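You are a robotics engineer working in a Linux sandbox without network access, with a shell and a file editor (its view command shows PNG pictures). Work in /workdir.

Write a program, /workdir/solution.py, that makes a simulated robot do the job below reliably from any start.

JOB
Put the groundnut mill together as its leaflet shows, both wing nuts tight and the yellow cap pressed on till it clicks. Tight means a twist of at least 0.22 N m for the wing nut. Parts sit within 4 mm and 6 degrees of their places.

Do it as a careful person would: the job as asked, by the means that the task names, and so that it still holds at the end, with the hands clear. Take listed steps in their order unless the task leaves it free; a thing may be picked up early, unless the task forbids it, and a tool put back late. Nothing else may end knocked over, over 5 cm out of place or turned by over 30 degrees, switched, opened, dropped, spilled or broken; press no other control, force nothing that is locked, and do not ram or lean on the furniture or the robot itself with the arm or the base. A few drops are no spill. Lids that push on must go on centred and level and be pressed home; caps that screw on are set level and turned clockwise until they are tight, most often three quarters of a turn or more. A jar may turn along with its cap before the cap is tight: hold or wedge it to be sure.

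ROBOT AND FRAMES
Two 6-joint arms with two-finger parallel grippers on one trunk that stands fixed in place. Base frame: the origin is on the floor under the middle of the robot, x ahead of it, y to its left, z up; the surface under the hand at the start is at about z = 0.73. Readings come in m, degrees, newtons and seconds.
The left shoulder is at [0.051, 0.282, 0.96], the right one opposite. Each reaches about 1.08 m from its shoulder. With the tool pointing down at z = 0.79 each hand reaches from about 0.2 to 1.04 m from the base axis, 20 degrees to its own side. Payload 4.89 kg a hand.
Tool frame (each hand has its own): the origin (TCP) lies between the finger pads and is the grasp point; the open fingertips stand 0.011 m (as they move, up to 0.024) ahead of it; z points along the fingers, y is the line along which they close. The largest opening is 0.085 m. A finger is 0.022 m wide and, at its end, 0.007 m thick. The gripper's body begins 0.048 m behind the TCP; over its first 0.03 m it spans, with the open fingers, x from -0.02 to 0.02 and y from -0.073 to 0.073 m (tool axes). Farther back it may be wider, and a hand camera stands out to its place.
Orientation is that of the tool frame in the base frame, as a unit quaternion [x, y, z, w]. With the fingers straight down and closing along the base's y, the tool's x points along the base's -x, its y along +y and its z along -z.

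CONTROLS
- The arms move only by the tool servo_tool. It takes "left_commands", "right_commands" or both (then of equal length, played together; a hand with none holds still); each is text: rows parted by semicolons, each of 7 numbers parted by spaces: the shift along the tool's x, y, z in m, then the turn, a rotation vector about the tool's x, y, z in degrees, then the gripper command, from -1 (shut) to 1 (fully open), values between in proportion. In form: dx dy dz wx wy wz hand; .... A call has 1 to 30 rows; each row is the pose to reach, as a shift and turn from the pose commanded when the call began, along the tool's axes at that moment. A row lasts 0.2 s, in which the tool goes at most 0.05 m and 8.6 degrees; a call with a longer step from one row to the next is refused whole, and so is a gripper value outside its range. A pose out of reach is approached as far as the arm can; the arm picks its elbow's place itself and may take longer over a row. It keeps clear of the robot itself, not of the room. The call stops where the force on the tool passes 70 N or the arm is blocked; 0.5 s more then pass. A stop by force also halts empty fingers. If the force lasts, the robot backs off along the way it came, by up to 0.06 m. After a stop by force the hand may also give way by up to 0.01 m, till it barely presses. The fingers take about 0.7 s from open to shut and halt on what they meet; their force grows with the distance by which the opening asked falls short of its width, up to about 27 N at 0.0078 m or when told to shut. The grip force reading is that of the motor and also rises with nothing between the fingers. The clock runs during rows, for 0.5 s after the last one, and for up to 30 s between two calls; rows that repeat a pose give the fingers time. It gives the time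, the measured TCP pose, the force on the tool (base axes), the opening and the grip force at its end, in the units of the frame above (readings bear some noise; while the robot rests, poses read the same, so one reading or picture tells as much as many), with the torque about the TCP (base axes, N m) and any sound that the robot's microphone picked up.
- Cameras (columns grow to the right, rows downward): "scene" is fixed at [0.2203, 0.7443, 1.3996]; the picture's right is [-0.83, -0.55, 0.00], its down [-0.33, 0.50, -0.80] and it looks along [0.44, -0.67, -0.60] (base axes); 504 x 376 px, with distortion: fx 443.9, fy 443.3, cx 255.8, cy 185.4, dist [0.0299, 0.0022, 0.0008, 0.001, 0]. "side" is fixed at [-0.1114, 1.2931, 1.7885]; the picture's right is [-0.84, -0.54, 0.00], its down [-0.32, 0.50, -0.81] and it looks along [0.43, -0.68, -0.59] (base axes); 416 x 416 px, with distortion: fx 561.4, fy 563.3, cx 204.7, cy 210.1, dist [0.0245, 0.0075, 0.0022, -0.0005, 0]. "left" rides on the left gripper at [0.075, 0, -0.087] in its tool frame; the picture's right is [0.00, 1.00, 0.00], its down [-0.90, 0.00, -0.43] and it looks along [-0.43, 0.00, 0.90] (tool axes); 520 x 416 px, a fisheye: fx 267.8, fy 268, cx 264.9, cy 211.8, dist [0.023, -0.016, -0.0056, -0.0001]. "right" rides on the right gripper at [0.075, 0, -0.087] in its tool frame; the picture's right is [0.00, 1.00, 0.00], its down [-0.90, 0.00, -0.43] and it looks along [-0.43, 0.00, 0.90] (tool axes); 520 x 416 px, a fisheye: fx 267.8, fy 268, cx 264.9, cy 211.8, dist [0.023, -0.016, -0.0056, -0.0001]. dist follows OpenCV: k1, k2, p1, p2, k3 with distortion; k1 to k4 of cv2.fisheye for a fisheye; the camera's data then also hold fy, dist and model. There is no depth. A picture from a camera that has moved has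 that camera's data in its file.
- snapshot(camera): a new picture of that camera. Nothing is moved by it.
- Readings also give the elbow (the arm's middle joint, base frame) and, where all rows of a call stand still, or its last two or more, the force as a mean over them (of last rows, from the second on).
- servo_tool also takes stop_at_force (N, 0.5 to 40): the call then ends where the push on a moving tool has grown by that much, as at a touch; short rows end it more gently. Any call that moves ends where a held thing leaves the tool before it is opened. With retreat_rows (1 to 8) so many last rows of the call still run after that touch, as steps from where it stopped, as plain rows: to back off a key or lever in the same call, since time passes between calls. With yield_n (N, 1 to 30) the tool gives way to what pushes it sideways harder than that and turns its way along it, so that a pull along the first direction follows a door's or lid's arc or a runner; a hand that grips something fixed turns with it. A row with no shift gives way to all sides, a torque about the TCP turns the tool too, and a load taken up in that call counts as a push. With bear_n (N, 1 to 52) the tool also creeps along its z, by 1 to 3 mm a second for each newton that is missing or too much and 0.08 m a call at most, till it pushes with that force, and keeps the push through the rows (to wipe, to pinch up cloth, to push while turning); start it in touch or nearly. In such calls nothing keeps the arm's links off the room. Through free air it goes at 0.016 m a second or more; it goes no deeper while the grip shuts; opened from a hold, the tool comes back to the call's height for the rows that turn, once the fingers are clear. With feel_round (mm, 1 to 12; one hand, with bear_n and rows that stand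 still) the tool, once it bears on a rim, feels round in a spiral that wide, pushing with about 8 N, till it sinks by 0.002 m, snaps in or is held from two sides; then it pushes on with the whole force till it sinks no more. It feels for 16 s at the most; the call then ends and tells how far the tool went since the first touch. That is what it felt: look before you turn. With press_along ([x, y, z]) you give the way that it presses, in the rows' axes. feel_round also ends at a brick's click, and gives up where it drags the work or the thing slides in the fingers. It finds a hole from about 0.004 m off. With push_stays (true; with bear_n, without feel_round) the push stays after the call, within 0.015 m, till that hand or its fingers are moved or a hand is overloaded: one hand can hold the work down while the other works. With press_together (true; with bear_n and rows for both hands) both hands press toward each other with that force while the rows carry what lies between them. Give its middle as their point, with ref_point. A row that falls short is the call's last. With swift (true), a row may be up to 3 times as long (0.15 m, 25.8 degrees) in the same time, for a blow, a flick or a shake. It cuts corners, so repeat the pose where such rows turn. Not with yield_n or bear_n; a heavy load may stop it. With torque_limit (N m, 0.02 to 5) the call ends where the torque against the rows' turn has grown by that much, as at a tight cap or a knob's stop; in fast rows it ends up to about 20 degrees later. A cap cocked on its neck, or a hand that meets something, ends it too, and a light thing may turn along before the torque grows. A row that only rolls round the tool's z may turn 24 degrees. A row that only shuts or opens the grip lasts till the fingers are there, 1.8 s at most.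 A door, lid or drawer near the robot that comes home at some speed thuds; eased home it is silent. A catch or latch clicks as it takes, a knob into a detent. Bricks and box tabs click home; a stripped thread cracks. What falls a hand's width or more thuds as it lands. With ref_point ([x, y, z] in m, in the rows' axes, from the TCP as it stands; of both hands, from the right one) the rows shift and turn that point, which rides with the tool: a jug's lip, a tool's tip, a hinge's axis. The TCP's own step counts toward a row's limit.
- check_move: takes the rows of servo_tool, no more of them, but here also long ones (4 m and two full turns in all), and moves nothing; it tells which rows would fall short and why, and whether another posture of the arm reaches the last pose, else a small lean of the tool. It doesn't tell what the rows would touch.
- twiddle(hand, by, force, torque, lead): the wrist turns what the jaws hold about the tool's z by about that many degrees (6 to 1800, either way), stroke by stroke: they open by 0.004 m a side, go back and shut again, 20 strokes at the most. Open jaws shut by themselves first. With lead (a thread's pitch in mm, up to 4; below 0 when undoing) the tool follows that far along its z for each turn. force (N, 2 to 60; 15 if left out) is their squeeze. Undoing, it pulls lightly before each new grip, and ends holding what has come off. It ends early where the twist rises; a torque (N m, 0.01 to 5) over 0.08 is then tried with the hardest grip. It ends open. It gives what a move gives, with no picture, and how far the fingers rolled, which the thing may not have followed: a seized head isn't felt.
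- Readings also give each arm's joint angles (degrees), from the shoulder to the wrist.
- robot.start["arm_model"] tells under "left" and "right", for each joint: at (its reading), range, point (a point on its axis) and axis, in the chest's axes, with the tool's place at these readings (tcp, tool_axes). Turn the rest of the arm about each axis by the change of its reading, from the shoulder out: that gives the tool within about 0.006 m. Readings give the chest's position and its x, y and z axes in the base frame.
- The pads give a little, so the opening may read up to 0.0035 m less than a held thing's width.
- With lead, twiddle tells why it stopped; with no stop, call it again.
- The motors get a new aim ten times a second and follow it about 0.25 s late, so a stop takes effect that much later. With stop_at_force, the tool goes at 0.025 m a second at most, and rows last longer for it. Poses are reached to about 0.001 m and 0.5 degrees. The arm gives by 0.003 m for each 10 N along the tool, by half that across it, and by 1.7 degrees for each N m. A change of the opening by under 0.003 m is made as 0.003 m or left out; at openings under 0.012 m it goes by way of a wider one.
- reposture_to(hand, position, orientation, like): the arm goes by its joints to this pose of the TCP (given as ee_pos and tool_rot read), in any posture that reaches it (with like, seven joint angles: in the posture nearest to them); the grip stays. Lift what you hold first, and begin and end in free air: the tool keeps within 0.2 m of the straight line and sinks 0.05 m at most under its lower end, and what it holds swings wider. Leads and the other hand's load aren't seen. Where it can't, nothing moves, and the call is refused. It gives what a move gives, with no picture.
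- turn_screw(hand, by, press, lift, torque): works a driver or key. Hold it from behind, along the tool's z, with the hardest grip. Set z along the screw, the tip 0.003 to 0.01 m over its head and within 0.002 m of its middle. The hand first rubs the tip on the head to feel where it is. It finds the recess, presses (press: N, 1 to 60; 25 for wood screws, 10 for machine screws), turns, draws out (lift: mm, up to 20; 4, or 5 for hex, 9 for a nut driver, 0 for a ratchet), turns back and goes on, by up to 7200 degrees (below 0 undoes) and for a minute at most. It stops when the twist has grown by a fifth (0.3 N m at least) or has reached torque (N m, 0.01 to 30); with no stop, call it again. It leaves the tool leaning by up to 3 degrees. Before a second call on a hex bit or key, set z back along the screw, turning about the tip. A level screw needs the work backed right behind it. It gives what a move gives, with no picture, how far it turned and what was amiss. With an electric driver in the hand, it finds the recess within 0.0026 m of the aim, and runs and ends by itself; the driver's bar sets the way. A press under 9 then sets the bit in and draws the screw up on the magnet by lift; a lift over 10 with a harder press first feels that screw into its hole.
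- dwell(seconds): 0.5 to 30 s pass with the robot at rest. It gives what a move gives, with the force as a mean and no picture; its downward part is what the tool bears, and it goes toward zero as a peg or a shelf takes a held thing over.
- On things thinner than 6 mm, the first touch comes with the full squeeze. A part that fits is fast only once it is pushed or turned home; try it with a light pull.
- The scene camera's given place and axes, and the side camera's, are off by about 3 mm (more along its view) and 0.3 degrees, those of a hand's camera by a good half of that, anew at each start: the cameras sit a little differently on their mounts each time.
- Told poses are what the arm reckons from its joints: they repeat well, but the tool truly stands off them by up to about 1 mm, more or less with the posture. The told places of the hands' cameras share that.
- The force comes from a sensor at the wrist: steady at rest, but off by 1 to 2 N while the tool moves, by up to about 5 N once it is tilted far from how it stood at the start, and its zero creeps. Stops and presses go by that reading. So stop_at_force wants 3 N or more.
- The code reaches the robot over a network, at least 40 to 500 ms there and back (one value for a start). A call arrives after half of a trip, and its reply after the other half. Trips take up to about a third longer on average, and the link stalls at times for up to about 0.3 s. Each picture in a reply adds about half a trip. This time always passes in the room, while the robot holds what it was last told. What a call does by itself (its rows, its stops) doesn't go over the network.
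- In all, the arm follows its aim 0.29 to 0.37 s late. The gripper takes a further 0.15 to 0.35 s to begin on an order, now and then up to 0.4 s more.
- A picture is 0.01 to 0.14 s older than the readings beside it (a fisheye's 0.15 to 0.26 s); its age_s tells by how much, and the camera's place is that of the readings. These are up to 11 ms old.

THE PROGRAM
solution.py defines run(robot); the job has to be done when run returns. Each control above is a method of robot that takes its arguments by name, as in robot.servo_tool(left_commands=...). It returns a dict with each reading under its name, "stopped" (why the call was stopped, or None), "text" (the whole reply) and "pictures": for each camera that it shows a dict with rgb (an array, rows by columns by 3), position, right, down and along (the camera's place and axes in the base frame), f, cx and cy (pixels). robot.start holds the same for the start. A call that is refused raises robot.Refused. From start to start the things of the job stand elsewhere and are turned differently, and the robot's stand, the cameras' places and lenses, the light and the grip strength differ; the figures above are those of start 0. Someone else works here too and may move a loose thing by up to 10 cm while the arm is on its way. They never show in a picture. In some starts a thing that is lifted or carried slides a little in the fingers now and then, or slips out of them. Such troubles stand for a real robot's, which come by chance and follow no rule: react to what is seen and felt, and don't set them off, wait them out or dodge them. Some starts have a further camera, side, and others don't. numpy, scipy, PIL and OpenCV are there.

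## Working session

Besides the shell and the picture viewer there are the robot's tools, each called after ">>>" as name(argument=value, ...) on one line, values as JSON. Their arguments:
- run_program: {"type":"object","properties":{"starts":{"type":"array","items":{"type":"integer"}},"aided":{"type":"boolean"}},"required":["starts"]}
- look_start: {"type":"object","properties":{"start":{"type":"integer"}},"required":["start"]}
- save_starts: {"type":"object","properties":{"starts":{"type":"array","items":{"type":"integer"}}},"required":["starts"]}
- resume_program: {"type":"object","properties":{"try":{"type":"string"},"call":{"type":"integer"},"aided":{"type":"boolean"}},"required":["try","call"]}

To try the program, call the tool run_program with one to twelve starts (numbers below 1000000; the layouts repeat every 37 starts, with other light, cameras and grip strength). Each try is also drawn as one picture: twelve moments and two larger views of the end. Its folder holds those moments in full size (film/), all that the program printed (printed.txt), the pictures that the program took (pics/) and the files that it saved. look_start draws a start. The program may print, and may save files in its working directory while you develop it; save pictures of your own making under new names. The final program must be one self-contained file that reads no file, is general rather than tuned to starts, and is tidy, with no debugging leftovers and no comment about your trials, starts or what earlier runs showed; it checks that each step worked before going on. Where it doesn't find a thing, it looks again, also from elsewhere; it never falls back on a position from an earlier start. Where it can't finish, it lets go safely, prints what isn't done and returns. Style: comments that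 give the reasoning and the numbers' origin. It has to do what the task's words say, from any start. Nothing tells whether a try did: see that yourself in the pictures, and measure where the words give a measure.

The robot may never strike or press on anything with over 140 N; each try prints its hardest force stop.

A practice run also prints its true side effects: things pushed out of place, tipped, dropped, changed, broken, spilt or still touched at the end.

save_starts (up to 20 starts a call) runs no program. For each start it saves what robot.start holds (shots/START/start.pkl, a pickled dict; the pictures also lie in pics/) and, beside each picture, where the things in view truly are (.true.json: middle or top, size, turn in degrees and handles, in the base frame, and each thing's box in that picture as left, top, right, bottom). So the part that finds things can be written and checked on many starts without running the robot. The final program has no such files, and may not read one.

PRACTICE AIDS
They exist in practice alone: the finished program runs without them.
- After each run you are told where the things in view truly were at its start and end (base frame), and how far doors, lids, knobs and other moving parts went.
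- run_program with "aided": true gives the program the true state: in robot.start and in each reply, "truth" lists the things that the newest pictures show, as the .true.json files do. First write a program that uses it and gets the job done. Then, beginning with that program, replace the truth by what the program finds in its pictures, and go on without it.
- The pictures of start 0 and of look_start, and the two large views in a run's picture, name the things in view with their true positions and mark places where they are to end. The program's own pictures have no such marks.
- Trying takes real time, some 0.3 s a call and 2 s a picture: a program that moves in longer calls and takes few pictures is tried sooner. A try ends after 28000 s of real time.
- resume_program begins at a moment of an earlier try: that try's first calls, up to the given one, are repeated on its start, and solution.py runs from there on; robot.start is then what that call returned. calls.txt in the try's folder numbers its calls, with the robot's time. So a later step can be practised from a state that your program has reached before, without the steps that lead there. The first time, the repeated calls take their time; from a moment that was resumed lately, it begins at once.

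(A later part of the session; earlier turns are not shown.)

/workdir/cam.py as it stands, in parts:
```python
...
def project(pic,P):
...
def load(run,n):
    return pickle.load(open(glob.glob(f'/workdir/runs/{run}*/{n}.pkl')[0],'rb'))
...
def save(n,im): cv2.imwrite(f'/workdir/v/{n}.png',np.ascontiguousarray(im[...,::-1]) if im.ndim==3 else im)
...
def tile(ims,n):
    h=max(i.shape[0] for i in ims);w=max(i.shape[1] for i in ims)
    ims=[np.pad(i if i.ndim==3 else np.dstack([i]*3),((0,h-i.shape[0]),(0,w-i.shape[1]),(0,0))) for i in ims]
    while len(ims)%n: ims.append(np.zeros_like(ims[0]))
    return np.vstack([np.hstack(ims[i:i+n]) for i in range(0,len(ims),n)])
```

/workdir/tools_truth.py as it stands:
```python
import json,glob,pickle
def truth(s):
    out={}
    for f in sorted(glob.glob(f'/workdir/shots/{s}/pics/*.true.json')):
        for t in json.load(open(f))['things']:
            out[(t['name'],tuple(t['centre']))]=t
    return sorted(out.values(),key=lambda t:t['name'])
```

>>> run_program(starts=[1,2,3,5,6,8,15,16,18,25,29,36], aided=true)

```text
start 1: the program ran to its end; ended at 47 s after 35 calls; force stops 0; side effects: none; picture: runs/023_start1/film.png
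truly, at the start (base frame, m): mill base middle [0.799, 0.258, 0.823], turned 59.0 degrees; paste pan middle [0.83, 0.467, 0.747], turned 14.0 degrees; spindle bush middle [0.582, 0.365, 0.748], turned -87.0 degrees; mill spindle middle [0.842, 0.043, 0.843], turned -102.0 degrees; grinding burr middle [0.586, 0.49, 0.737], turned -98.0 degrees; feed worm middle [0.549, 0.104, 0.75], turned -135.0 degrees; post spacer middle [0.667, 0.126, 0.762], turned -109.0 degrees; post spacer middle [0.686, 0.235, 0.746], turned 87.0 degrees; post spacer middle [0.674, -0.063, 0.762], turned 21.0 degrees; post spacer middle [0.896, -0.061, 0.762], turned -19.0 degrees; grinding plate middle [0.631, 0.192, 0.736], turned -92.0 degrees; mill hopper middle [0.695, 0.465, 0.76], turned -17.0 degrees; mill bridge middle [0.544, 0.242, 0.736], turned -84.0 degrees; mill crank middle [0.608, -0.003, 0.759], turned -91.0 degrees; wing nut middle [0.722, 0.088, 0.739], turned 100.0 degrees; wing nut middle [0.539, 0.043, 0.739], turned -7.0 degrees
truly, at the end (base frame, m): mill base middle [0.799, 0.258, 0.823], turned 59.0 degrees; paste pan middle [0.83, 0.467, 0.747], turned 14.0 degrees; spindle bush middle [0.582, 0.365, 0.748], turned -87.0 degrees; mill spindle middle [0.842, 0.043, 0.843], turned -102.0 degrees; grinding burr middle [0.586, 0.49, 0.737], turned -98.0 degrees; feed worm middle [0.549, 0.104, 0.75], turned -135.0 degrees; post spacer middle [0.667, 0.126, 0.762], turned -109.0 degrees; post spacer middle [0.686, 0.235, 0.746], turned 87.0 degrees; post spacer middle [0.674, -0.063, 0.762], turned 21.0 degrees; post spacer middle [0.896, -0.061, 0.762], turned -19.0 degrees; grinding plate middle [0.631, 0.192, 0.736], turned -92.0 degrees; mill hopper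 middle [0.695, 0.465, 0.76], turned -17.0 degrees; mill bridge middle [0.544, 0.242, 0.736], turned -84.0 degrees; mill crank middle [0.608, -0.003, 0.759], turned -91.0 degrees; wing nut middle [0.722, 0.088, 0.739], turned 100.0 degrees; wing nut middle [0.539, 0.043, 0.739], turned -7.0 degrees

start 2: the program ran to its end; ended at 57 s after 35 calls; force stops 0; side effects: none; picture: runs/023_start2/film.png
truly, at the start (base frame, m): mill base middle [0.699, 0.171, 0.823], turned -87.0 degrees; paste pan middle [0.786, 0.415, 0.747], turned 176.0 degrees; spindle bush middle [0.84, 0.294, 0.748], turned 41.0 degrees; mill spindle middle [0.75, -0.03, 0.843], turned -90.0 degrees; grinding burr middle [0.455, 0.358, 0.737], turned -124.0 degrees; feed worm middle [0.534, 0.394, 0.75], turned -45.0 degrees; post spacer middle [0.557, 0.165, 0.762], turned 7.0 degrees; post spacer middle [0.685, -0.102, 0.762], turned -167.0 degrees; post spacer middle [0.81, 0.102, 0.762], turned 71.0 degrees; post spacer middle [0.864, -0.045, 0.762], turned -118.0 degrees; grinding plate middle [0.579, 0.208, 0.736], turned -90.0 degrees; mill hopper middle [0.633, 0.438, 0.76], turned -86.0 degrees; mill bridge middle [0.494, 0.176, 0.736], turned -93.0 degrees; mill crank middle [0.501, 0.035, 0.759], turned 144.0 degrees; wing nut middle [0.543, -0.038, 0.739], turned 168.0 degrees; wing nut middle [0.594, -0.071, 0.739], turned 88.0 degrees
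truly, at the end (base frame, m): mill base middle [0.699, 0.171, 0.823], turned -87.0 degrees; paste pan middle [0.786, 0.415, 0.747], turned 176.0 degrees; spindle bush middle [0.84, 0.294, 0.748], turned 41.0 degrees; mill spindle middle [0.75, -0.03, 0.843], turned -90.0 degrees; grinding burr middle [0.455, 0.358, 0.737], turned -124.0 degrees; feed worm middle [0.534, 0.394, 0.75], turned -45.0 degrees; post spacer middle [0.557, 0.165, 0.762], turned 7.0 degrees; post spacer middle [0.685, -0.102, 0.762], turned -167.0 degrees; post spacer middle [0.81, 0.102, 0.762], turned 71.0 degrees; post spacer middle [0.864, -0.045, 0.762], turned -118.0 degrees; grinding plate middle [0.579, 0.208, 0.736], turned -90.0 degrees; mill hopper middle [0.633, 0.438, 0.76], turned -86.0 degrees; mill bridge middle [0.494, 0.176, 0.736], turned -93.0 degrees; mill crank middle [0.501, 0.035, 0.759], turned 144.0 degrees; wing nut middle [0.543, -0.038, 0.739], turned 168.0 degrees; wing nut middle [0.594, -0.071, 0.739], turned 88.0 degrees

start 3: the program ran to its end; ended at 48 s after 35 calls; force stops 0; side effects: none; picture: runs/023_start3/film.png
truly, at the start (base frame, m): mill base middle [0.768, 0.185, 0.823], turned -93.0 degrees; paste pan middle [0.842, 0.38, 0.747], turned -62.0 degrees; spindle bush middle [0.891, 0.146, 0.748], turned -41.0 degrees; mill spindle middle [0.804, -0.037, 0.843], turned -88.0 degrees; grinding burr middle [0.552, 0.414, 0.737], turned -126.0 degrees; feed worm middle [0.53, -0.002, 0.75], turned 28.0 degrees; post spacer middle [0.619, 0.247, 0.762], turned 33.0 degrees; post spacer middle [0.653, 0.194, 0.762], turned -8.0 degrees; post spacer middle [0.911, 0.027, 0.762], turned 127.0 degrees; post spacer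 middle [0.844, -0.035, 0.774], turned -111.0 degrees; grinding plate middle [0.62, 0.245, 0.736], turned -89.0 degrees; mill hopper middle [0.666, 0.434, 0.76], turned 170.0 degrees; mill bridge middle [0.55, 0.175, 0.736], turned -90.0 degrees; mill crank middle [0.635, 0.041, 0.759], turned 174.0 degrees; wing nut middle [0.607, 0.094, 0.739], turned -17.0 degrees; wing nut middle [0.688, -0.082, 0.739], turned -32.0 degrees
truly, at the end (base frame, m): mill base middle [0.768, 0.185, 0.823], turned -93.0 degrees; paste pan middle [0.842, 0.38, 0.747], turned -62.0 degrees; spindle bush middle [0.891, 0.146, 0.748], turned -41.0 degrees; mill spindle middle [0.804, -0.037, 0.843], turned -88.0 degrees; grinding burr middle [0.552, 0.414, 0.737], turned -126.0 degrees; feed worm middle [0.53, -0.002, 0.75], turned 28.0 degrees; post spacer middle [0.619, 0.247, 0.762], turned 33.0 degrees; post spacer middle [0.653, 0.194, 0.762], turned -8.0 degrees; post spacer middle [0.911, 0.027, 0.762], turned 127.0 degrees; post spacer middle [0.844, -0.035, 0.774], turned -111.0 degrees; grinding plate middle [0.62, 0.245, 0.736], turned -89.0 degrees; mill hopper middle [0.666, 0.434, 0.76], turned 170.0 degrees; mill bridge middle [0.55, 0.175, 0.736], turned -90.0 degrees; mill crank middle [0.635, 0.041, 0.759], turned 174.0 degrees; wing nut middle [0.607, 0.094, 0.739], turned -17.0 degrees; wing nut middle [0.688, -0.082, 0.739], turned -32.0 degrees

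start 5: the program ran to its end; ended at 46 s after 35 calls; force stops 0; side effects: none; picture: runs/023_start5/film.png
truly, at the start (base frame, m): mill base middle [0.811, 0.141, 0.823], turned -90.0 degrees; paste pan middle [0.905, 0.39, 0.747], turned 19.0 degrees; spindle bush middle [0.875, 0.279, 0.748], turned -54.0 degrees; mill spindle middle [0.873, -0.036, 0.843], turned -82.0 degrees; grinding burr middle [0.618, 0.428, 0.737], turned -171.0 degrees; feed worm middle [0.735, 0.311, 0.75], turned -83.0 degrees; post spacer middle [0.552, 0.057, 0.762], turned -14.0 degrees; post spacer middle [0.949, 0.22, 0.762], turned -36.0 degrees; post spacer middle [0.634, 0.205, 0.762], turned -154.0 degrees; post spacer middle [0.639, 0.109, 0.739], turned 141.0 degrees; grinding plate middle [0.685, 0.175, 0.736], turned -90.0 degrees; mill hopper middle [0.723, 0.424, 0.76], turned -77.0 degrees; mill bridge middle [0.579, 0.227, 0.736], turned -80.0 degrees; mill crank middle [0.644, -0.001, 0.759], turned -70.0 degrees; wing nut middle [0.575, -0.084, 0.739], turned 85.0 degrees; wing nut middle [0.715, 0.004, 0.739], turned 143.0 degrees
truly, at the end (base frame, m): mill base middle [0.811, 0.141, 0.823], turned -90.0 degrees; paste pan middle [0.905, 0.39, 0.747], turned 19.0 degrees; spindle bush middle [0.875, 0.279, 0.748], turned -54.0 degrees; mill spindle middle [0.873, -0.036, 0.843], turned -82.0 degrees; grinding burr middle [0.618, 0.428, 0.737], turned -171.0 degrees; feed worm middle [0.735, 0.311, 0.75], turned -83.0 degrees; post spacer middle [0.552, 0.057, 0.762], turned -14.0 degrees; post spacer middle [0.949, 0.22, 0.762], turned -36.0 degrees; post spacer middle [0.634, 0.205, 0.762], turned -154.0 degrees; post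 spacer middle [0.639, 0.109, 0.739], turned 141.0 degrees; grinding plate middle [0.685, 0.175, 0.736], turned -90.0 degrees; mill hopper middle [0.723, 0.424, 0.76], turned -77.0 degrees; mill bridge middle [0.579, 0.227, 0.736], turned -80.0 degrees; mill crank middle [0.644, -0.001, 0.759], turned -70.0 degrees; wing nut middle [0.575, -0.084, 0.739], turned 85.0 degrees; wing nut middle [0.715, 0.004, 0.739], turned 143.0 degrees

start 6: the program ran to its end; ended at 45 s after 35 calls; force stops 0; side effects: none; picture: runs/023_start6/film.png
truly, at the start (base frame, m): mill base middle [0.855, 0.003, 0.823], turned -95.0 degrees; paste pan middle [0.875, 0.27, 0.747], turned 75.0 degrees; spindle bush middle [0.623, 0.298, 0.748], turned -92.0 degrees; mill spindle middle [0.85, -0.18, 0.843], turned -90.0 degrees; grinding burr middle [0.628, 0.197, 0.737], turned 2.0 degrees; feed worm middle [0.567, 0.302, 0.75], turned 148.0 degrees; post spacer middle [0.581, 0.125, 0.762], turned -58.0 degrees; post spacer middle [0.658, -0.005, 0.774], turned -150.0 degrees; post spacer middle [0.936, -0.23, 0.762], turned 169.0 degrees; post spacer middle [0.762, -0.09, 0.762], turned -132.0 degrees; grinding plate middle [0.681, -0.023, 0.736], turned -83.0 degrees; mill hopper middle [0.735, 0.267, 0.76], turned 83.0 degrees; mill bridge middle [0.6, 0.025, 0.736], turned -90.0 degrees; mill crank middle [0.653, -0.198, 0.759], turned -179.0 degrees; wing nut middle [0.962, 0.133, 0.739], turned 7.0 degrees; wing nut middle [0.599, -0.116, 0.739], turned 59.0 degrees
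truly, at the end (base frame, m): mill base middle [0.855, 0.003, 0.823], turned -95.0 degrees; paste pan middle [0.875, 0.27, 0.747], turned 75.0 degrees; spindle bush middle [0.623, 0.298, 0.748], turned -92.0 degrees; mill spindle middle [0.85, -0.18, 0.843], turned -90.0 degrees; grinding burr middle [0.628, 0.197, 0.737], turned 2.0 degrees; feed worm middle [0.567, 0.302, 0.75], turned 148.0 degrees; post spacer middle [0.581, 0.125, 0.762], turned -58.0 degrees; post spacer middle [0.658, -0.005, 0.774], turned -150.0 degrees; post spacer middle [0.936, -0.23, 0.762], turned 169.0 degrees; post spacer middle [0.762, -0.09, 0.762], turned -132.0 degrees; grinding plate middle [0.681, -0.023, 0.736], turned -83.0 degrees; mill hopper middle [0.735, 0.267, 0.76], turned 83.0 degrees; mill bridge middle [0.6, 0.025, 0.736], turned -90.0 degrees; mill crank middle [0.653, -0.198, 0.759], turned -179.0 degrees; wing nut middle [0.962, 0.133, 0.739], turned 7.0 degrees; wing nut middle [0.599, -0.116, 0.739], turned 59.0 degrees

start 8: the program ran to its end; ended at 48 s after 35 calls; force stops 0; side effects: none; picture: runs/023_start8/film.png
truly, at the start (base frame, m): mill base middle [0.865, 0.125, 0.823], turned -90.0 degrees; paste pan middle [0.97, 0.384, 0.747], turned -82.0 degrees; spindle bush middle [0.712, 0.247, 0.748], turned -101.0 degrees; mill spindle middle [0.9, -0.08, 0.843], turned -90.0 degrees; grinding burr middle [0.621, 0.399, 0.737], turned 74.0 degrees; feed worm middle [0.953, 0.294, 0.75], turned -84.0 degrees; post spacer middle [0.705, 0.133, 0.751], turned 72.0 degrees; post spacer middle [0.781, 0.055, 0.762], turned 115.0 degrees; post spacer middle [0.744, 0.056, 0.774], turned 4.0 degrees; post spacer middle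 [0.984, -0.01, 0.762], turned 107.0 degrees; grinding plate middle [0.735, 0.125, 0.736], turned -90.0 degrees; mill hopper middle [0.775, 0.38, 0.76], turned 86.0 degrees; mill bridge middle [0.646, 0.118, 0.736], turned -101.0 degrees; mill crank middle [0.695, -0.053, 0.759], turned -126.0 degrees; wing nut middle [0.978, 0.157, 0.739], turned -75.0 degrees; wing nut middle [0.785, -0.009, 0.739], turned -89.0 degrees
truly, at the end (base frame, m): mill base middle [0.865, 0.125, 0.823], turned -90.0 degrees; paste pan middle [0.97, 0.384, 0.747], turned -82.0 degrees; spindle bush middle [0.712, 0.247, 0.748], turned -101.0 degrees; mill spindle middle [0.9, -0.08, 0.843], turned -90.0 degrees; grinding burr middle [0.621, 0.399, 0.737], turned 74.0 degrees; feed worm middle [0.953, 0.294, 0.75], turned -84.0 degrees; post spacer middle [0.705, 0.133, 0.751], turned 72.0 degrees; post spacer middle [0.781, 0.055, 0.762], turned 115.0 degrees; post spacer middle [0.744, 0.056, 0.774], turned 4.0 degrees; post spacer middle [0.984, -0.01, 0.762], turned 107.0 degrees; grinding plate middle [0.735, 0.125, 0.736], turned -90.0 degrees; mill hopper middle [0.775, 0.38, 0.76], turned 86.0 degrees; mill bridge middle [0.646, 0.118, 0.736], turned -101.0 degrees; mill crank middle [0.695, -0.053, 0.759], turned -126.0 degrees; wing nut middle [0.978, 0.157, 0.739], turned -75.0 degrees; wing nut middle [0.785, -0.009, 0.739], turned -89.0 degrees

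start 15: the program ran to its end; ended at 46 s after 35 calls; force stops 0; side effects: none; picture: runs/023_start15/film.png
truly, at the start (base frame, m): mill base middle [0.765, 0.125, 0.823], turned -90.0 degrees; paste pan middle [0.807, 0.292, 0.747], turned 2.0 degrees; spindle bush middle [0.566, 0.35, 0.748], turned 30.0 degrees; mill spindle middle [0.806, -0.087, 0.843], turned -90.0 degrees; grinding burr middle [0.517, 0.429, 0.737], turned -72.0 degrees; feed worm middle [0.502, 0.242, 0.75], turned -63.0 degrees; post spacer middle [0.711, 0.007, 0.739], turned -120.0 degrees; post spacer middle [0.543, 0.062, 0.762], turned 86.0 degrees; post spacer middle [0.622, 0.112, 0.774], turned 120.0 degrees; post spacer middle [0.713, -0.067, 0.762], turned 111.0 degrees; grinding plate middle [0.647, 0.124, 0.736], turned -87.0 degrees; mill hopper middle [0.659, 0.291, 0.76], turned -82.0 degrees; mill bridge middle [0.528, 0.115, 0.736], turned -95.0 degrees; mill crank middle [0.499, -0.048, 0.759], turned -97.0 degrees; wing nut middle [0.899, 0.07, 0.739], turned 82.0 degrees; wing nut middle [0.673, -0.005, 0.739], turned 145.0 degrees
truly, at the end (base frame, m): mill base middle [0.765, 0.125, 0.823], turned -90.0 degrees; paste pan middle [0.807, 0.292, 0.747], turned 2.0 degrees; spindle bush middle [0.566, 0.35, 0.748], turned 30.0 degrees; mill spindle middle [0.806, -0.087, 0.843], turned -90.0 degrees; grinding burr middle [0.517, 0.429, 0.737], turned -72.0 degrees; feed worm middle [0.502, 0.242, 0.75], turned -63.0 degrees; post spacer middle [0.711, 0.007, 0.739], turned -120.0 degrees; post spacer middle [0.543, 0.062, 0.762], turned 86.0 degrees; post spacer middle [0.622, 0.112, 0.774], turned 120.0 degrees; post spacer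 middle [0.713, -0.067, 0.762], turned 111.0 degrees; grinding plate middle [0.647, 0.124, 0.736], turned -87.0 degrees; mill hopper middle [0.659, 0.291, 0.76], turned -82.0 degrees; mill bridge middle [0.528, 0.115, 0.736], turned -95.0 degrees; mill crank middle [0.499, -0.048, 0.759], turned -97.0 degrees; wing nut middle [0.899, 0.07, 0.739], turned 82.0 degrees; wing nut middle [0.673, -0.005, 0.739], turned 145.0 degrees

start 16: the program ran to its end; ended at 58 s after 35 calls; force stops 0; side effects: none; picture: runs/023_start16/film.png
truly, at the start (base frame, m): mill base middle [0.848, 0.042, 0.823], turned -82.0 degrees; paste pan middle [0.911, 0.308, 0.747], turned 0.0 degrees; spindle bush middle [0.926, 0.212, 0.748], turned 11.0 degrees; mill spindle middle [0.843, -0.146, 0.843], turned -93.0 degrees; grinding burr middle [0.589, 0.258, 0.737], turned -121.0 degrees; feed worm middle [0.782, 0.208, 0.75], turned 99.0 degrees; post spacer middle [0.549, 0.051, 0.762], turned -87.0 degrees; post spacer middle [0.849, 0.187, 0.762], turned -93.0 degrees; post spacer middle [0.819, -0.248, 0.739], turned 28.0 degrees; post spacer middle [0.719, 0.066, 0.774], turned -98.0 degrees; grinding plate middle [0.699, 0.076, 0.736], turned -98.0 degrees; mill hopper middle [0.745, 0.325, 0.76], turned 149.0 degrees; mill bridge middle [0.603, 0.054, 0.736], turned -93.0 degrees; mill crank middle [0.599, -0.16, 0.759], turned 63.0 degrees; wing nut middle [0.71, 0.203, 0.739], turned 24.0 degrees; wing nut middle [0.692, -0.081, 0.739], turned 42.0 degrees
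truly, at the end (base frame, m): mill base middle [0.848, 0.042, 0.823], turned -82.0 degrees; paste pan middle [0.911, 0.308, 0.747], turned 0.0 degrees; spindle bush middle [0.926, 0.212, 0.748], turned 11.0 degrees; mill spindle middle [0.843, -0.146, 0.843], turned -93.0 degrees; grinding burr middle [0.589, 0.258, 0.737], turned -121.0 degrees; feed worm middle [0.782, 0.208, 0.75], turned 99.0 degrees; post spacer middle [0.549, 0.051, 0.762], turned -87.0 degrees; post spacer middle [0.849, 0.187, 0.762], turned -93.0 degrees; post spacer middle [0.819, -0.248, 0.739], turned 28.0 degrees; post spacer middle [0.719, 0.066, 0.774], turned -98.0 degrees; grinding plate middle [0.699, 0.076, 0.736], turned -98.0 degrees; mill hopper middle [0.745, 0.325, 0.76], turned 149.0 degrees; mill bridge middle [0.603, 0.054, 0.736], turned -93.0 degrees; mill crank middle [0.599, -0.16, 0.759], turned 63.0 degrees; wing nut middle [0.71, 0.203, 0.739], turned 24.0 degrees; wing nut middle [0.692, -0.081, 0.739], turned 42.0 degrees

start 18: the program ran to its end; ended at 51 s after 35 calls; force stops 0; side effects: none; picture: runs/023_start18/film.png
truly, at the start (base frame, m): mill base middle [0.715, 0.175, 0.823], turned -90.0 degrees; paste pan middle [0.792, 0.383, 0.747], turned -46.0 degrees; spindle bush middle [0.673, 0.335, 0.748], turned 76.0 degrees; mill spindle middle [0.718, -0.039, 0.843], turned -99.0 degrees; grinding burr middle [0.604, 0.315, 0.737], turned -103.0 degrees; feed worm middle [0.532, 0.263, 0.75], turned -111.0 degrees; post spacer middle [0.514, -0.005, 0.762], turned -145.0 degrees; post spacer middle [0.755, 0.03, 0.762], turned -49.0 degrees; post spacer middle [0.475, 0.008, 0.739], turned -84.0 degrees; post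 spacer middle [0.628, 0.14, 0.762], turned 59.0 degrees; grinding plate middle [0.539, 0.132, 0.736], turned 84.0 degrees; mill hopper middle [0.627, 0.442, 0.76], turned -180.0 degrees; mill bridge middle [0.463, 0.153, 0.736], turned -91.0 degrees; mill crank middle [0.571, -0.04, 0.759], turned -96.0 degrees; wing nut middle [0.806, 0.267, 0.739], turned -66.0 degrees; wing nut middle [0.837, 0.162, 0.739], turned -114.0 degrees
truly, at the end (base frame, m): mill base middle [0.715, 0.175, 0.823], turned -90.0 degrees; paste pan middle [0.792, 0.383, 0.747], turned -46.0 degrees; spindle bush middle [0.673, 0.335, 0.748], turned 76.0 degrees; mill spindle middle [0.718, -0.039, 0.843], turned -99.0 degrees; grinding burr middle [0.604, 0.315, 0.737], turned -103.0 degrees; feed worm middle [0.532, 0.263, 0.75], turned -111.0 degrees; post spacer middle [0.514, -0.005, 0.762], turned -145.0 degrees; post spacer middle [0.755, 0.03, 0.762], turned -49.0 degrees; post spacer middle [0.475, 0.008, 0.739], turned -84.0 degrees; post spacer middle [0.628, 0.14, 0.762], turned 59.0 degrees; grinding plate middle [0.539, 0.132, 0.736], turned 84.0 degrees; mill hopper middle [0.627, 0.442, 0.76], turned -180.0 degrees; mill bridge middle [0.463, 0.153, 0.736], turned -91.0 degrees; mill crank middle [0.571, -0.04, 0.759], turned -96.0 degrees; wing nut middle [0.806, 0.267, 0.739], turned -66.0 degrees; wing nut middle [0.837, 0.162, 0.739], turned -114.0 degrees

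start 25: the program ran to its end; ended at 57 s after 35 calls; force stops 0; side effects: none; picture: runs/023_start25/film.png
truly, at the start (base frame, m): mill base middle [0.817, 0.064, 0.823], turned -87.0 degrees; paste pan middle [0.879, 0.336, 0.747], turned -82.0 degrees; spindle bush middle [0.714, 0.204, 0.748], turned -77.0 degrees; mill spindle middle [0.838, -0.122, 0.843], turned -75.0 degrees; grinding burr middle [0.89, 0.214, 0.737], turned -164.0 degrees; feed worm middle [0.662, 0.206, 0.75], turned 94.0 degrees; post spacer middle [0.654, -0.034, 0.762], turned -110.0 degrees; post spacer middle [0.973, -0.077, 0.762], turned -78.0 degrees; post spacer middle [0.727, 0.144, 0.739], turned 128.0 degrees; post spacer middle [0.972, 0.061, 0.762], turned 165.0 degrees; grinding plate middle [0.682, 0.079, 0.736], turned -84.0 degrees; mill hopper middle [0.653, 0.306, 0.76], turned 146.0 degrees; mill bridge middle [0.597, 0.085, 0.736], turned -86.0 degrees; mill crank middle [0.712, -0.108, 0.759], turned -91.0 degrees; wing nut middle [0.921, 0.104, 0.739], turned 56.0 degrees; wing nut middle [0.582, -0.06, 0.739], turned -176.0 degrees
truly, at the end (base frame, m): mill base middle [0.817, 0.064, 0.823], turned -87.0 degrees; paste pan middle [0.879, 0.336, 0.747], turned -82.0 degrees; spindle bush middle [0.714, 0.204, 0.748], turned -77.0 degrees; mill spindle middle [0.838, -0.122, 0.843], turned -75.0 degrees; grinding burr middle [0.89, 0.214, 0.737], turned -164.0 degrees; feed worm middle [0.662, 0.206, 0.75], turned 94.0 degrees; post spacer middle [0.654, -0.034, 0.762], turned -110.0 degrees; post spacer middle [0.973, -0.077, 0.762], turned -78.0 degrees; post spacer middle [0.727, 0.144, 0.739], turned 128.0 degrees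; post spacer middle [0.972, 0.061, 0.762], turned 165.0 degrees; grinding plate middle [0.682, 0.079, 0.736], turned -84.0 degrees; mill hopper middle [0.653, 0.306, 0.76], turned 146.0 degrees; mill bridge middle [0.597, 0.085, 0.736], turned -86.0 degrees; mill crank middle [0.712, -0.108, 0.759], turned -91.0 degrees; wing nut middle [0.921, 0.104, 0.739], turned 56.0 degrees; wing nut middle [0.582, -0.06, 0.739], turned -176.0 degrees

start 29: the program ran to its end; ended at 47 s after 35 calls; force stops 0; side effects: none; picture: runs/023_start29/film.png
truly, at the start (base frame, m): mill base middle [0.84, 0.019, 0.823], turned 72.0 degrees; paste pan middle [0.883, 0.261, 0.747], turned 47.0 degrees; spindle bush middle [0.665, 0.135, 0.748], turned -83.0 degrees; mill spindle middle [0.85, -0.18, 0.843], turned -90.0 degrees; grinding burr middle [0.579, 0.278, 0.737], turned -81.0 degrees; feed worm middle [0.615, 0.176, 0.75], turned -2.0 degrees; post spacer middle [0.928, -0.12, 0.762], turned 149.0 degrees; post spacer middle [0.927, -0.254, 0.762], turned 17.0 degrees; post spacer middle [0.603, -0.062, 0.762], turned 152.0 degrees; post spacer middle [0.748, -0.12, 0.762], turned 16.0 degrees; grinding plate middle [0.689, 0.01, 0.736], turned -86.0 degrees; mill hopper middle [0.724, 0.249, 0.76], turned 126.0 degrees; mill bridge middle [0.568, -0.077, 0.736], turned -86.0 degrees; mill crank middle [0.656, -0.171, 0.759], turned 104.0 degrees; wing nut middle [0.954, -0.044, 0.739], turned 116.0 degrees; wing nut middle [0.583, -0.204, 0.739], turned -115.0 degrees
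truly, at the end (base frame, m): mill base middle [0.84, 0.019, 0.823], turned 72.0 degrees; paste pan middle [0.883, 0.261, 0.747], turned 47.0 degrees; spindle bush middle [0.665, 0.135, 0.748], turned -83.0 degrees; mill spindle middle [0.85, -0.18, 0.843], turned -90.0 degrees; grinding burr middle [0.579, 0.278, 0.737], turned -81.0 degrees; feed worm middle [0.615, 0.176, 0.75], turned -2.0 degrees; post spacer middle [0.928, -0.12, 0.762], turned 149.0 degrees; post spacer middle [0.927, -0.254, 0.762], turned 17.0 degrees; post spacer middle [0.603, -0.062, 0.762], turned 152.0 degrees; post spacer middle [0.748, -0.12, 0.762], turned 16.0 degrees; grinding plate middle [0.689, 0.01, 0.736], turned -86.0 degrees; mill hopper middle [0.724, 0.249, 0.76], turned 126.0 degrees; mill bridge middle [0.568, -0.077, 0.736], turned -86.0 degrees; mill crank middle [0.656, -0.171, 0.759], turned 104.0 degrees; wing nut middle [0.954, -0.044, 0.739], turned 116.0 degrees; wing nut middle [0.583, -0.204, 0.739], turned -115.0 degrees

start 36: the program ran to its end; ended at 60 s after 35 calls; force stops 0; side effects: none; picture: runs/023_start36/film.png
truly, at the start (base frame, m): mill base middle [0.769, 0.066, 0.823], turned -83.0 degrees; paste pan middle [0.859, 0.33, 0.747], turned -17.0 degrees; spindle bush middle [0.635, 0.322, 0.748], turned 24.0 degrees; mill spindle middle [0.853, -0.125, 0.843], turned -77.0 degrees; grinding burr middle [0.542, 0.321, 0.737], turned 66.0 degrees; feed worm middle [0.872, 0.131, 0.75], turned 159.0 degrees; post spacer middle [0.694, 0.074, 0.748], turned -116.0 degrees; post spacer middle [0.563, -0.036, 0.762], turned 85.0 degrees; post spacer middle [0.588, -0.031, 0.739], turned -124.0 degrees; post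 spacer middle [0.76, -0.207, 0.762], turned 18.0 degrees; grinding plate middle [0.639, 0.036, 0.736], turned -85.0 degrees; mill hopper middle [0.668, 0.226, 0.76], turned 172.0 degrees; mill bridge middle [0.55, 0.075, 0.736], turned -90.0 degrees; mill crank middle [0.582, -0.168, 0.759], turned 38.0 degrees; wing nut middle [0.695, -0.105, 0.739], turned -120.0 degrees; wing nut middle [0.754, -0.158, 0.739], turned 94.0 degrees
truly, at the end (base frame, m): mill base middle [0.769, 0.066, 0.823], turned -83.0 degrees; paste pan middle [0.859, 0.33, 0.747], turned -17.0 degrees; spindle bush middle [0.635, 0.322, 0.748], turned 24.0 degrees; mill spindle middle [0.853, -0.125, 0.843], turned -77.0 degrees; grinding burr middle [0.542, 0.321, 0.737], turned 66.0 degrees; feed worm middle [0.872, 0.131, 0.75], turned 159.0 degrees; post spacer middle [0.694, 0.074, 0.748], turned -116.0 degrees; post spacer middle [0.563, -0.036, 0.762], turned 85.0 degrees; post spacer middle [0.588, -0.031, 0.739], turned -124.0 degrees; post spacer middle [0.76, -0.207, 0.762], turned 18.0 degrees; grinding plate middle [0.639, 0.036, 0.736], turned -85.0 degrees; mill hopper middle [0.668, 0.226, 0.76], turned 172.0 degrees; mill bridge middle [0.55, 0.075, 0.736], turned -90.0 degrees; mill crank middle [0.582, -0.168, 0.759], turned 38.0 degrees; wing nut middle [0.695, -0.105, 0.739], turned -120.0 degrees; wing nut middle [0.754, -0.158, 0.739], turned 94.0 degrees
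```

```bash
cd /workdir; python3 - <<'E'
from cam import *
ims=[load('023_start8','s%02d'%k)['pic']['rgb'][::-1,::-1] for k in range(0,16,2)]
save('a',tile(ims,4))
print(load('023_start8','s00')['pic'].keys())
p=load('023_start8','s04')
from scipy.spatial.transform import Rotation as Rot
R=Rot.from_quat(p['q']); pic=p['pic']
print(R.inv().apply(pic['position']-p['p']), R.inv().apply(pic['along']), R.inv().apply(pic['right']), pic['position'],pic['along'])
for s in (1,2,3,5):
  for n in ('s00','s08'):
    p=load('023_start%d'%s,n); R=Rot.from_quat(p['q']); pic=p['pic']
    print(R.inv().apply(pic['position']-p['p']).round(4), R.inv().apply(pic['along']).round(4), R.inv().apply(pic['right']).round(4),pic['f'],pic['cx'],pic['cy'],pic['rgb'].shape)
E
```

```text
dict_keys(['position', 'right', 'down', 'along', 'f', 'cx', 'cy', 'fy', 'dist', 'model', 'age_s', 'rgb'])
[ 0.07517055 -0.0004904  -0.08759622] [-4.29377803e-01 -8.04073898e-04  9.03155953e-01] [0.00101758 0.99998126 0.00136669] [0.7666 0.2348 1.1376] [ 0.0719 -0.4245 -0.9026]
[ 0.0746 -0.0002 -0.0877] [-0.4295  0.      0.9031] [-7.e-04  1.e+00 -4.e-04] 267.8 264.9 211.8 (416, 520, 3)
[ 0.0754 -0.0002 -0.0874] [-4.305e-01 -7.000e-04  9.026e-01] [-7.e-04  1.e+00  4.e-04] 267.8 264.9 211.8 (416, 520, 3)
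[ 0.075  -0.001  -0.0878] [-4.311e-01 -4.000e-04  9.023e-01] [-9.e-04  1.e+00  0.e+00] 267.8 264.9 211.8 (416, 520, 3)
[ 0.0749  0.0005 -0.0875] [-4.310e-01  2.000e-04  9.023e-01] [-7.e-04  1.e+00 -6.e-04] 267.8 264.9 211.8 (416, 520, 3)
[ 0.0754 -0.0004 -0.088 ] [-0.4301  0.0013  0.9028] [ 6.0e-04  1.0e+00 -1.1e-03] 267.8 264.9 211.8 (416, 520, 3)
[ 0.0735  0.0007 -0.0876] [-4.311e-01  2.000e-04  9.023e-01] [-0.0014  1.     -0.001 ] 267.8 264.9 211.8 (416, 520, 3)
[ 0.0752 -0.0009 -0.0879] [-4.293e-01 -1.000e-04  9.032e-01] [7.e-04 1.e+00 5.e-04] 267.8 264.9 211.8 (416, 520, 3)
[ 0.0752  0.0003 -0.0877] [-0.4313 -0.0013  0.9021] [3.0e-04 1.0e+00 1.5e-03] 267.8 264.9 211.8 (416, 520, 3)
```

View /workdir/v/a.png

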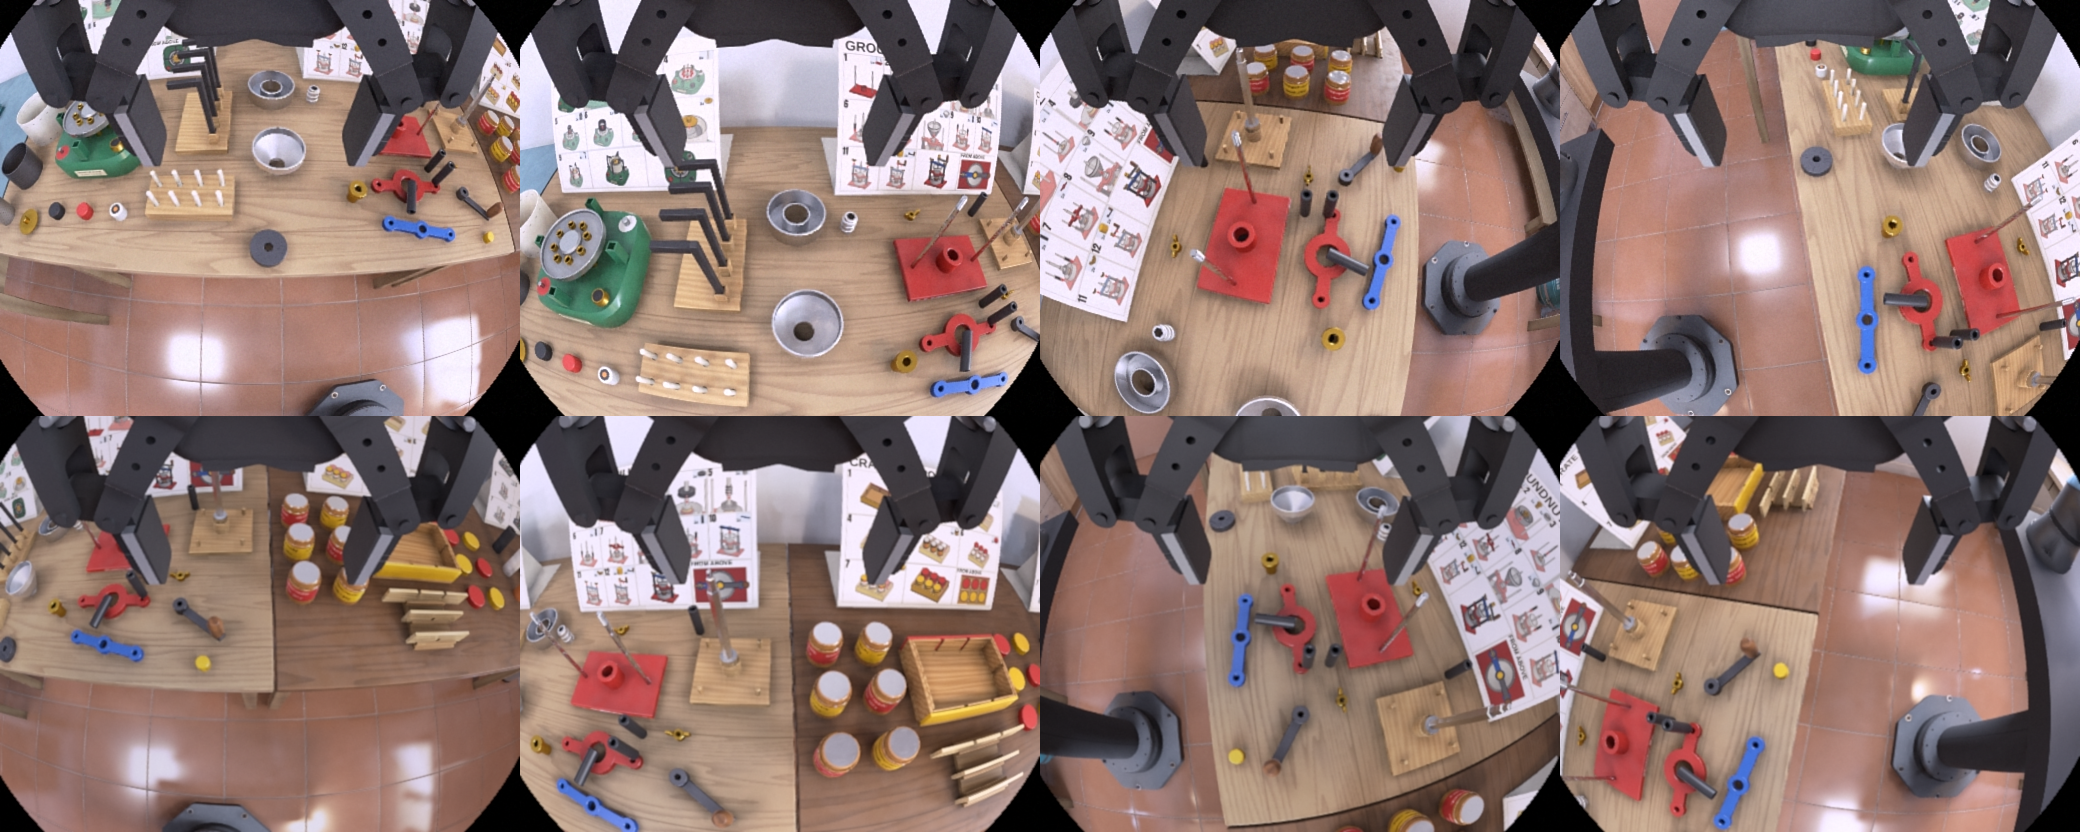

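```bash
mkdir -p /workdir/src && cd /workdir/src && cat > a_shapes.py <<'E'
"""Assembles the groundnut mill in the order of its leaflet.

The hand cameras find every part by fitting a solid model of it to the pictures. A planner chooses
arm, grip and path against those models and a stereo map of everything else on the table. Each part
is lowered by touch and checked in its seat before the next one is fetched; a part that was moved,
dropped or cannot be reached is found again, stood upright or brought nearer.

Lengths are in metres, angles in degrees, poses are 4 x 4 matrices in the base frame.
"""
import itertools

import cv2
import numpy as np
from scipy import ndimage
from scipy.spatial import Delaunay, cKDTree
from scipy.spatial.transform import Rotation

TABLE = 0.730
X, Y, UP = np.eye(3)


class Retry(Exception):
    """A step did not work, but can be tried again after a new look."""


class GiveUp(Exception):
    """The job cannot be finished."""


# ------------------------------------------------------------------------------------------ poses

def shift(x=0.0, y=0.0, z=0.0):
    T = np.eye(4)
    T[:3, 3] = x, y, z
    return T


def turn(axis, degrees):
    T = np.eye(4)
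    T[:3, :3] = cv2.Rodrigues(np.radians(degrees) * np.asarray(axis, float))[0]
    return T


def inverse(T):
    out = np.eye(4)
    out[:3, :3] = T[:3, :3].T
    out[:3, 3] = -T[:3, 3] @ T[:3, :3]
    return out


def apply(T, points):
    return np.asarray(points) @ T[:3, :3].T + T[:3, 3]


def nudge(T, step):
    """T shifted by step[:3] and turned about its own origin by step[3:] (radians), in its own axes."""
    return T @ shift(*step[:3]) @ turn(np.degrees(step[3:]), 1)


def heading(vector):
    return np.degrees(np.arctan2(vector[1], vector[0]))


def lean(T):
    """Angle between the pose's z axis and straight up."""
    return np.degrees(np.arccos(np.clip(T[2, 2], -1, 1)))


def wrap(angle, period=360):
    return (angle + period / 2) % period - period / 2


def length(vectors):
    return np.linalg.norm(vectors, axis=-1)


def unit(vectors):
    return vectors / (length(vectors)[..., None] + 1e-12)


# ----------------------------------------------------------------------------------------- solids

def outline(corners, z, spacing):
    """Points along a closed level polygon, with the unit direction of its sides there."""
    points, directions = [], []
    for a, b in zip(corners, np.roll(corners, -1, axis=0)):
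        n = max(1, round(length(b - a) / spacing))
        points.append(a + np.outer((np.arange(n) + 0.5) / n, b - a))
        directions.append(np.tile(unit(b - a), (n, 1)))
    points, directions = np.vstack(points), np.vstack(directions)
    return np.c_[points, np.full(len(points), z)], np.c_[directions, np.zeros(len(points))]


class Box:
    def __init__(self, x, y, z):
        self.low, self.high = np.transpose([x, y, z])

    def distance(self, points):
        """Signed distance, negative inside."""
        q = np.abs(points - (self.low + self.high) / 2) - (self.high - self.low) / 2
        return length(np.maximum(q, 0)) + np.minimum(q.max(-1), 0)

    def rims(self, spacing):
        (x0, y0, z0), (x1, y1, z1) = self.low, self.high
        corners = np.array([[x0, y0], [x1, y0], [x1, y1], [x0, y1]])
        return [outline(corners, z, spacing) for z in (z0, z1)]

    def flanks(self, eye, spacing):
        return []


class Round:
    """A cylinder, cone or tube along z. Radii are one number or (bottom, top); a hexagon's is to its flats."""

    def __init__(self, radius, z, bore=0.0, x=0.0, hexagon=False, hex_bore=False):
        self.radius, self.bore = np.resize(radius, 2), np.resize(bore, 2)
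        self.z, self.centre, self.hexagon, self.hex_bore = z, np.array([x, 0.0]), hexagon, hex_bore
        r = self.radius.max() / (np.cos(np.pi / 6) if hexagon else 1)
        self.low, self.high = np.array([x - r, -r, z[0]]), np.array([x + r, r, z[1]])

    def distance(self, points):
        x, y, z = points[..., 0] - self.centre[0], points[..., 1], points[..., 2]
        round_r = np.hypot(x, y)
        hex_r = np.maximum(abs(x), abs(x) / 2 + abs(y) * np.cos(np.pi / 6)) if self.hexagon or self.hex_bore else 0
        side = (hex_r if self.hexagon else round_r) - np.interp(z, self.z, self.radius)
        if self.bore[0] or self.bore[1]:
            side = np.maximum(side, np.interp(z, self.z, self.bore) - (hex_r if self.hex_bore else round_r))
        end = np.maximum(self.z[0] - z, z - self.z[1])
        return np.hypot(np.maximum(side, 0), np.maximum(end, 0)) + np.minimum(np.maximum(side, end), 0)

    def corners(self, r, hexagon, spacing):
        n = 6 if hexagon else max(12, round(2 * np.pi * r / spacing))
        a = (np.arange(n) + 0.5) * 2 * np.pi / n
        return self.centre + r / np.cos(np.pi / n) * np.c_[np.cos(a), np.sin(a)]

    def rims(self, spacing):
        return [outline(self.corners(r, hexagon, spacing), z, spacing)
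                for radii, hexagon in ((self.radius, self.hexagon), (self.bore, self.hex_bore))
                for r, z in zip(radii, self.z) if r]

    def flanks(self, eye, spacing):
        """The straight lines at which the side turns away from the eye; of a hexagon, its six corners."""
        (r0, r1), (z0, z1) = self.radius, self.z
        if self.hexagon:
            ends = [(c, c) for c in self.corners(r0, True, spacing)]
        else:
            away = eye[:2] - self.centre
            cosine = (r0 + (r1 - r0) * (eye[2] - z0) / (z1 - z0)) / (length(away) + 1e-9)
            angles = np.radians(heading(away)) + np.arccos(cosine) * np.array([-1, 1]) if abs(cosine) < 1 else []
            ends = [self.centre + np.outer((r0, r1), (np.cos(a), np.sin(a))) for a in angles]
        n = max(1, round((z1 - z0) / spacing))
        t = (np.arange(n)[:, None] + 0.5) / n
        lines = [(np.append(a, z0), np.append(b, z1)) for a, b in ends]
        return [(a + t * (b - a), np.tile(unit(b - a), (n, 1))) for a, b in lines]


class Shape:
    """A union of solids."""

    def __init__(self, *solids):
        self.solids = solids
        self.low = np.min([s.low for s in solids], axis=0)
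        self.high = np.max([s.high for s in solids], axis=0)

    def distance(self, points):
        return np.min([s.distance(points) for s in self.solids], axis=0)

    def hides(self, points, eye):
        """Which points the shape screens from the eye; each ray is sampled where it crosses a solid's box."""
        ray = eye - points + 1e-12
        start = 0.0012 / length(ray)
        hidden = np.zeros(len(points), bool)
        for s in self.solids:
            a, b = (s.low - points) / ray, (s.high - points) / ray
            enter, leave = np.maximum(np.minimum(a, b).max(1), start), np.minimum(np.maximum(a, b).min(1), 1)
            k = np.flatnonzero((leave > enter) & ~hidden)
            if len(k):
                t = np.linspace(enter[k], leave[k], 12, axis=1)
                hidden[k] = (s.distance(points[k, None] + t[..., None] * ray[k, None]) < -0.0002).any(1)
        return hidden


class Kind(Shape):
    """One kind of part: its shape, standing as in the mill with its foot at z = 0, and its colour."""

    def __init__(self, name, colour, period, *solids):
        super().__init__(*solids)
        self.name, self.colour = name, colour
        self.period = period  # the turn about z after which it looks the same; 0 if round
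        self.height = self.high[2]
        self.spacing = np.clip(length(self.high - self.low) / 40, 0.0012, 0.0025)

        # A rim is an edge of the union where just one of four probes round it lies inside.
        points, directions = map(np.vstack, zip(*[rim for s in solids for rim in s.rims(self.spacing)]))
        out = np.cross(directions, UP)
        inside = sum(self.distance(points + 0.0004 * (a * out + b * UP / 2)) < 0 for a in (-1, 1) for b in (-1, 1))
        self.rim_points, self.rim_directions = points[inside == 1], directions[inside == 1]

    def edges(self, eye):
        """Points and directions of the edges that an eye (in the part's frame) may see."""
        flanks = [f for s in self.solids for f in s.flanks(eye, self.spacing)]
        points, directions = map(np.vstack, zip((self.rim_points, self.rim_directions), *flanks))
        return points, directions
E
cat > b_parts.py <<'E'


POSTS = (-0.068, 0.068)


def bar(hub, bore, arm):
    """The plate and the bridge: a ring with two arms that end in eyes for the posts."""
    z = (0, 0.012)
    return [Round(hub, z, bore), Box((bore + 0.002, 0.060), (-arm, arm), z), Box((-0.060, -bore - 0.002), (-arm, arm), z),
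            *[Round(0.0135, z, 0.005, x) for x in POSTS]]


BASE = Kind('base', 'red', 180, Box((-0.0875, 0.0875), (-0.0575, 0.0575), (0, 0.014)),
            Round(0.0198, (0.014, 0.044), 0.011), *[Round(0.004, (0.014, 0.187), x=x) for x in POSTS])
PAN = Kind('pan', 'steel', 0, Round(0.050, (0, 0.034), 0.047), Round(0.050, (0, 0.003), 0.0205),
           Round(0.024, (0, 0.034), 0.0205))
BUSH = Kind('bush', 'yellow', 0, Round(0.010, (0, 0.025), 0.006), Round(0.016, (0.025, 0.036), 0.006))
SPINDLE = Kind('spindle', 'steel', 60, Round(0.0055, (0, 0.034)), Round(0.013, (0.034, 0.040)),
               Round(0.0065, (0.040, 0.173), hexagon=True), Round(0.0045, (0.173, 0.191), hexagon=True),
               Round(0.003, (0.191, 0.2015)))
BURR = Kind('burr', 'dark', 60, Round(0.029, (0, 0.015), 0.007, hex_bore=True))
WORM = Kind('worm', 'steel', 60, Round(0.012, (0, 0.040), 0.007, hex_bore=True))
SPACER = Kind('spacer', 'dark', 0, Round(0.009, (0, 0.064), 0.005))
PLATE = Kind('plate', 'red', 180, *bar(0.0355, 0.0175, 0.010))
HOPPER = Kind('hopper', 'steel', 0, Round(0.0165, (0, 0.009), 0.0145), Round((0.0165, 0.0445), (0.009, 0.047), (0.0145, 0.0415)),
              Round(0.0445, (0.047, 0.060), 0.0415))
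BRIDGE = Kind('bridge', 'blue', 180, *bar(0.016, 0.008, 0.011))
NUT = Kind('wing nut', 'yellow', 180, Round(0.0082, (0, 0.010), 0.004),
           Box((0.007, 0.020), (-0.002, 0.002), (0.005, 0.018)), Box((-0.020, -0.007), (-0.002, 0.002), (0.005, 0.018)))
CRANK = Kind('crank', 'dark', 360, Round(0.013, (0, 0.018), 0.005, hex_bore=True),
             Box((0.010, 0.097), (-0.007, 0.007), (0, 0.007)), Round(0.0105, (0.007, 0.058), x=0.0865))
CAP = Kind('cap', 'yellow', 0, Round(0.0112, (0, 0.018)))
E
cd /workdir; cat > dev.py <<'E'
import sys,pickle,glob,time,json
def source(upto='z'):
    return '\n'.join(open(f).read() for f in sorted(glob.glob('/workdir/src/*.py')) if f.split('/')[-1][0]<=upto)
exec(compile(source(),'solution','exec'))
from cam import save,tile,load
np.set_printoptions(precision=4,suppress=True,linewidth=200)
KINDS={'mill base':BASE,'paste pan':PAN,'spindle bush':BUSH,'mill spindle':SPINDLE,'grinding burr':BURR,'feed worm':WORM,'post spacer':SPACER,'grinding plate':PLATE,'mill hopper':HOPPER,'mill bridge':BRIDGE,'wing nut':NUT,'mill crank':CRANK,'spindle cap':CAP}
def true_pose(t):
    k=KINDS[t['name']]; mid=(k.low+k.high)/2
    T=shift(*t['centre'])@turn(UP,t['yaw'])
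    if t['tilt']>5: return T@turn(Y,t['tilt'])@shift(*-mid)
    T=T@shift(*-mid); T[2,3]=t['foot_top_z'][0]
    return T
def all_truth(ds):
    out={}
    for d in ds:
        for t in d['truth'] or []:
            if t['name'] in KINDS: out[(t['name'],tuple(t['centre']))]=t
    return list(out.values())
E
python3 - <<'E'
exec(open('/workdir/dev.py').read())
import cam
def overlay(d,name,scale=6,near=None):
    pic=d['pic']; ts=[t for t in TR if t['name']==name]
    t=min(ts,key=lambda t:np.linalg.norm(cam.project(pic,t['centre'])-[260,110]))
    k=KINDS[name];T=true_pose(t); eye=apply(inverse(T),pic['position'])
    P,D=k.edges(eye); P=P[~k.hides(P,eye)]
    uv=cam.project(pic,apply(T,P)); lo=np.maximum(uv.min(0)-8,0).astype(int); hi=(uv.max(0)+8).astype(int)
    scale=min(10,500/max(hi-lo))
    im=cv2.resize(pic['rgb'][lo[1]:hi[1],lo[0]:hi[0]],None,fx=scale,fy=scale,interpolation=cv2.INTER_CUBIC)
    for u in (uv-lo+0.5)*scale-0.5: cv2.circle(im,tuple(np.round(u).astype(int)),1,(0,255,0),-1)
    return im[::-1,::-1]
from tools_truth import truth
TR=truth(0)+[dict(name='spindle cap',centre=[0.61,-0.04,0.739],yaw=0,tilt=0,foot_top_z=[0.73,0.748])]
ims=[overlay(load('005',n),m) for n,m in [('pan','paste pan'),('pan_s','paste pan'),('crank_s','mill crank'),('crank','mill crank'),('nut','wing nut'),('nut_s','wing nut'),('hopper_s','mill hopper'),('worm_s','feed worm'),('plate','grinding plate'),('bridge','mill bridge'),('bush','spindle bush'),('spindle_s2','mill spindle')]]
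save('a',tile(ims,4))
E
```

```text
(no output)
```

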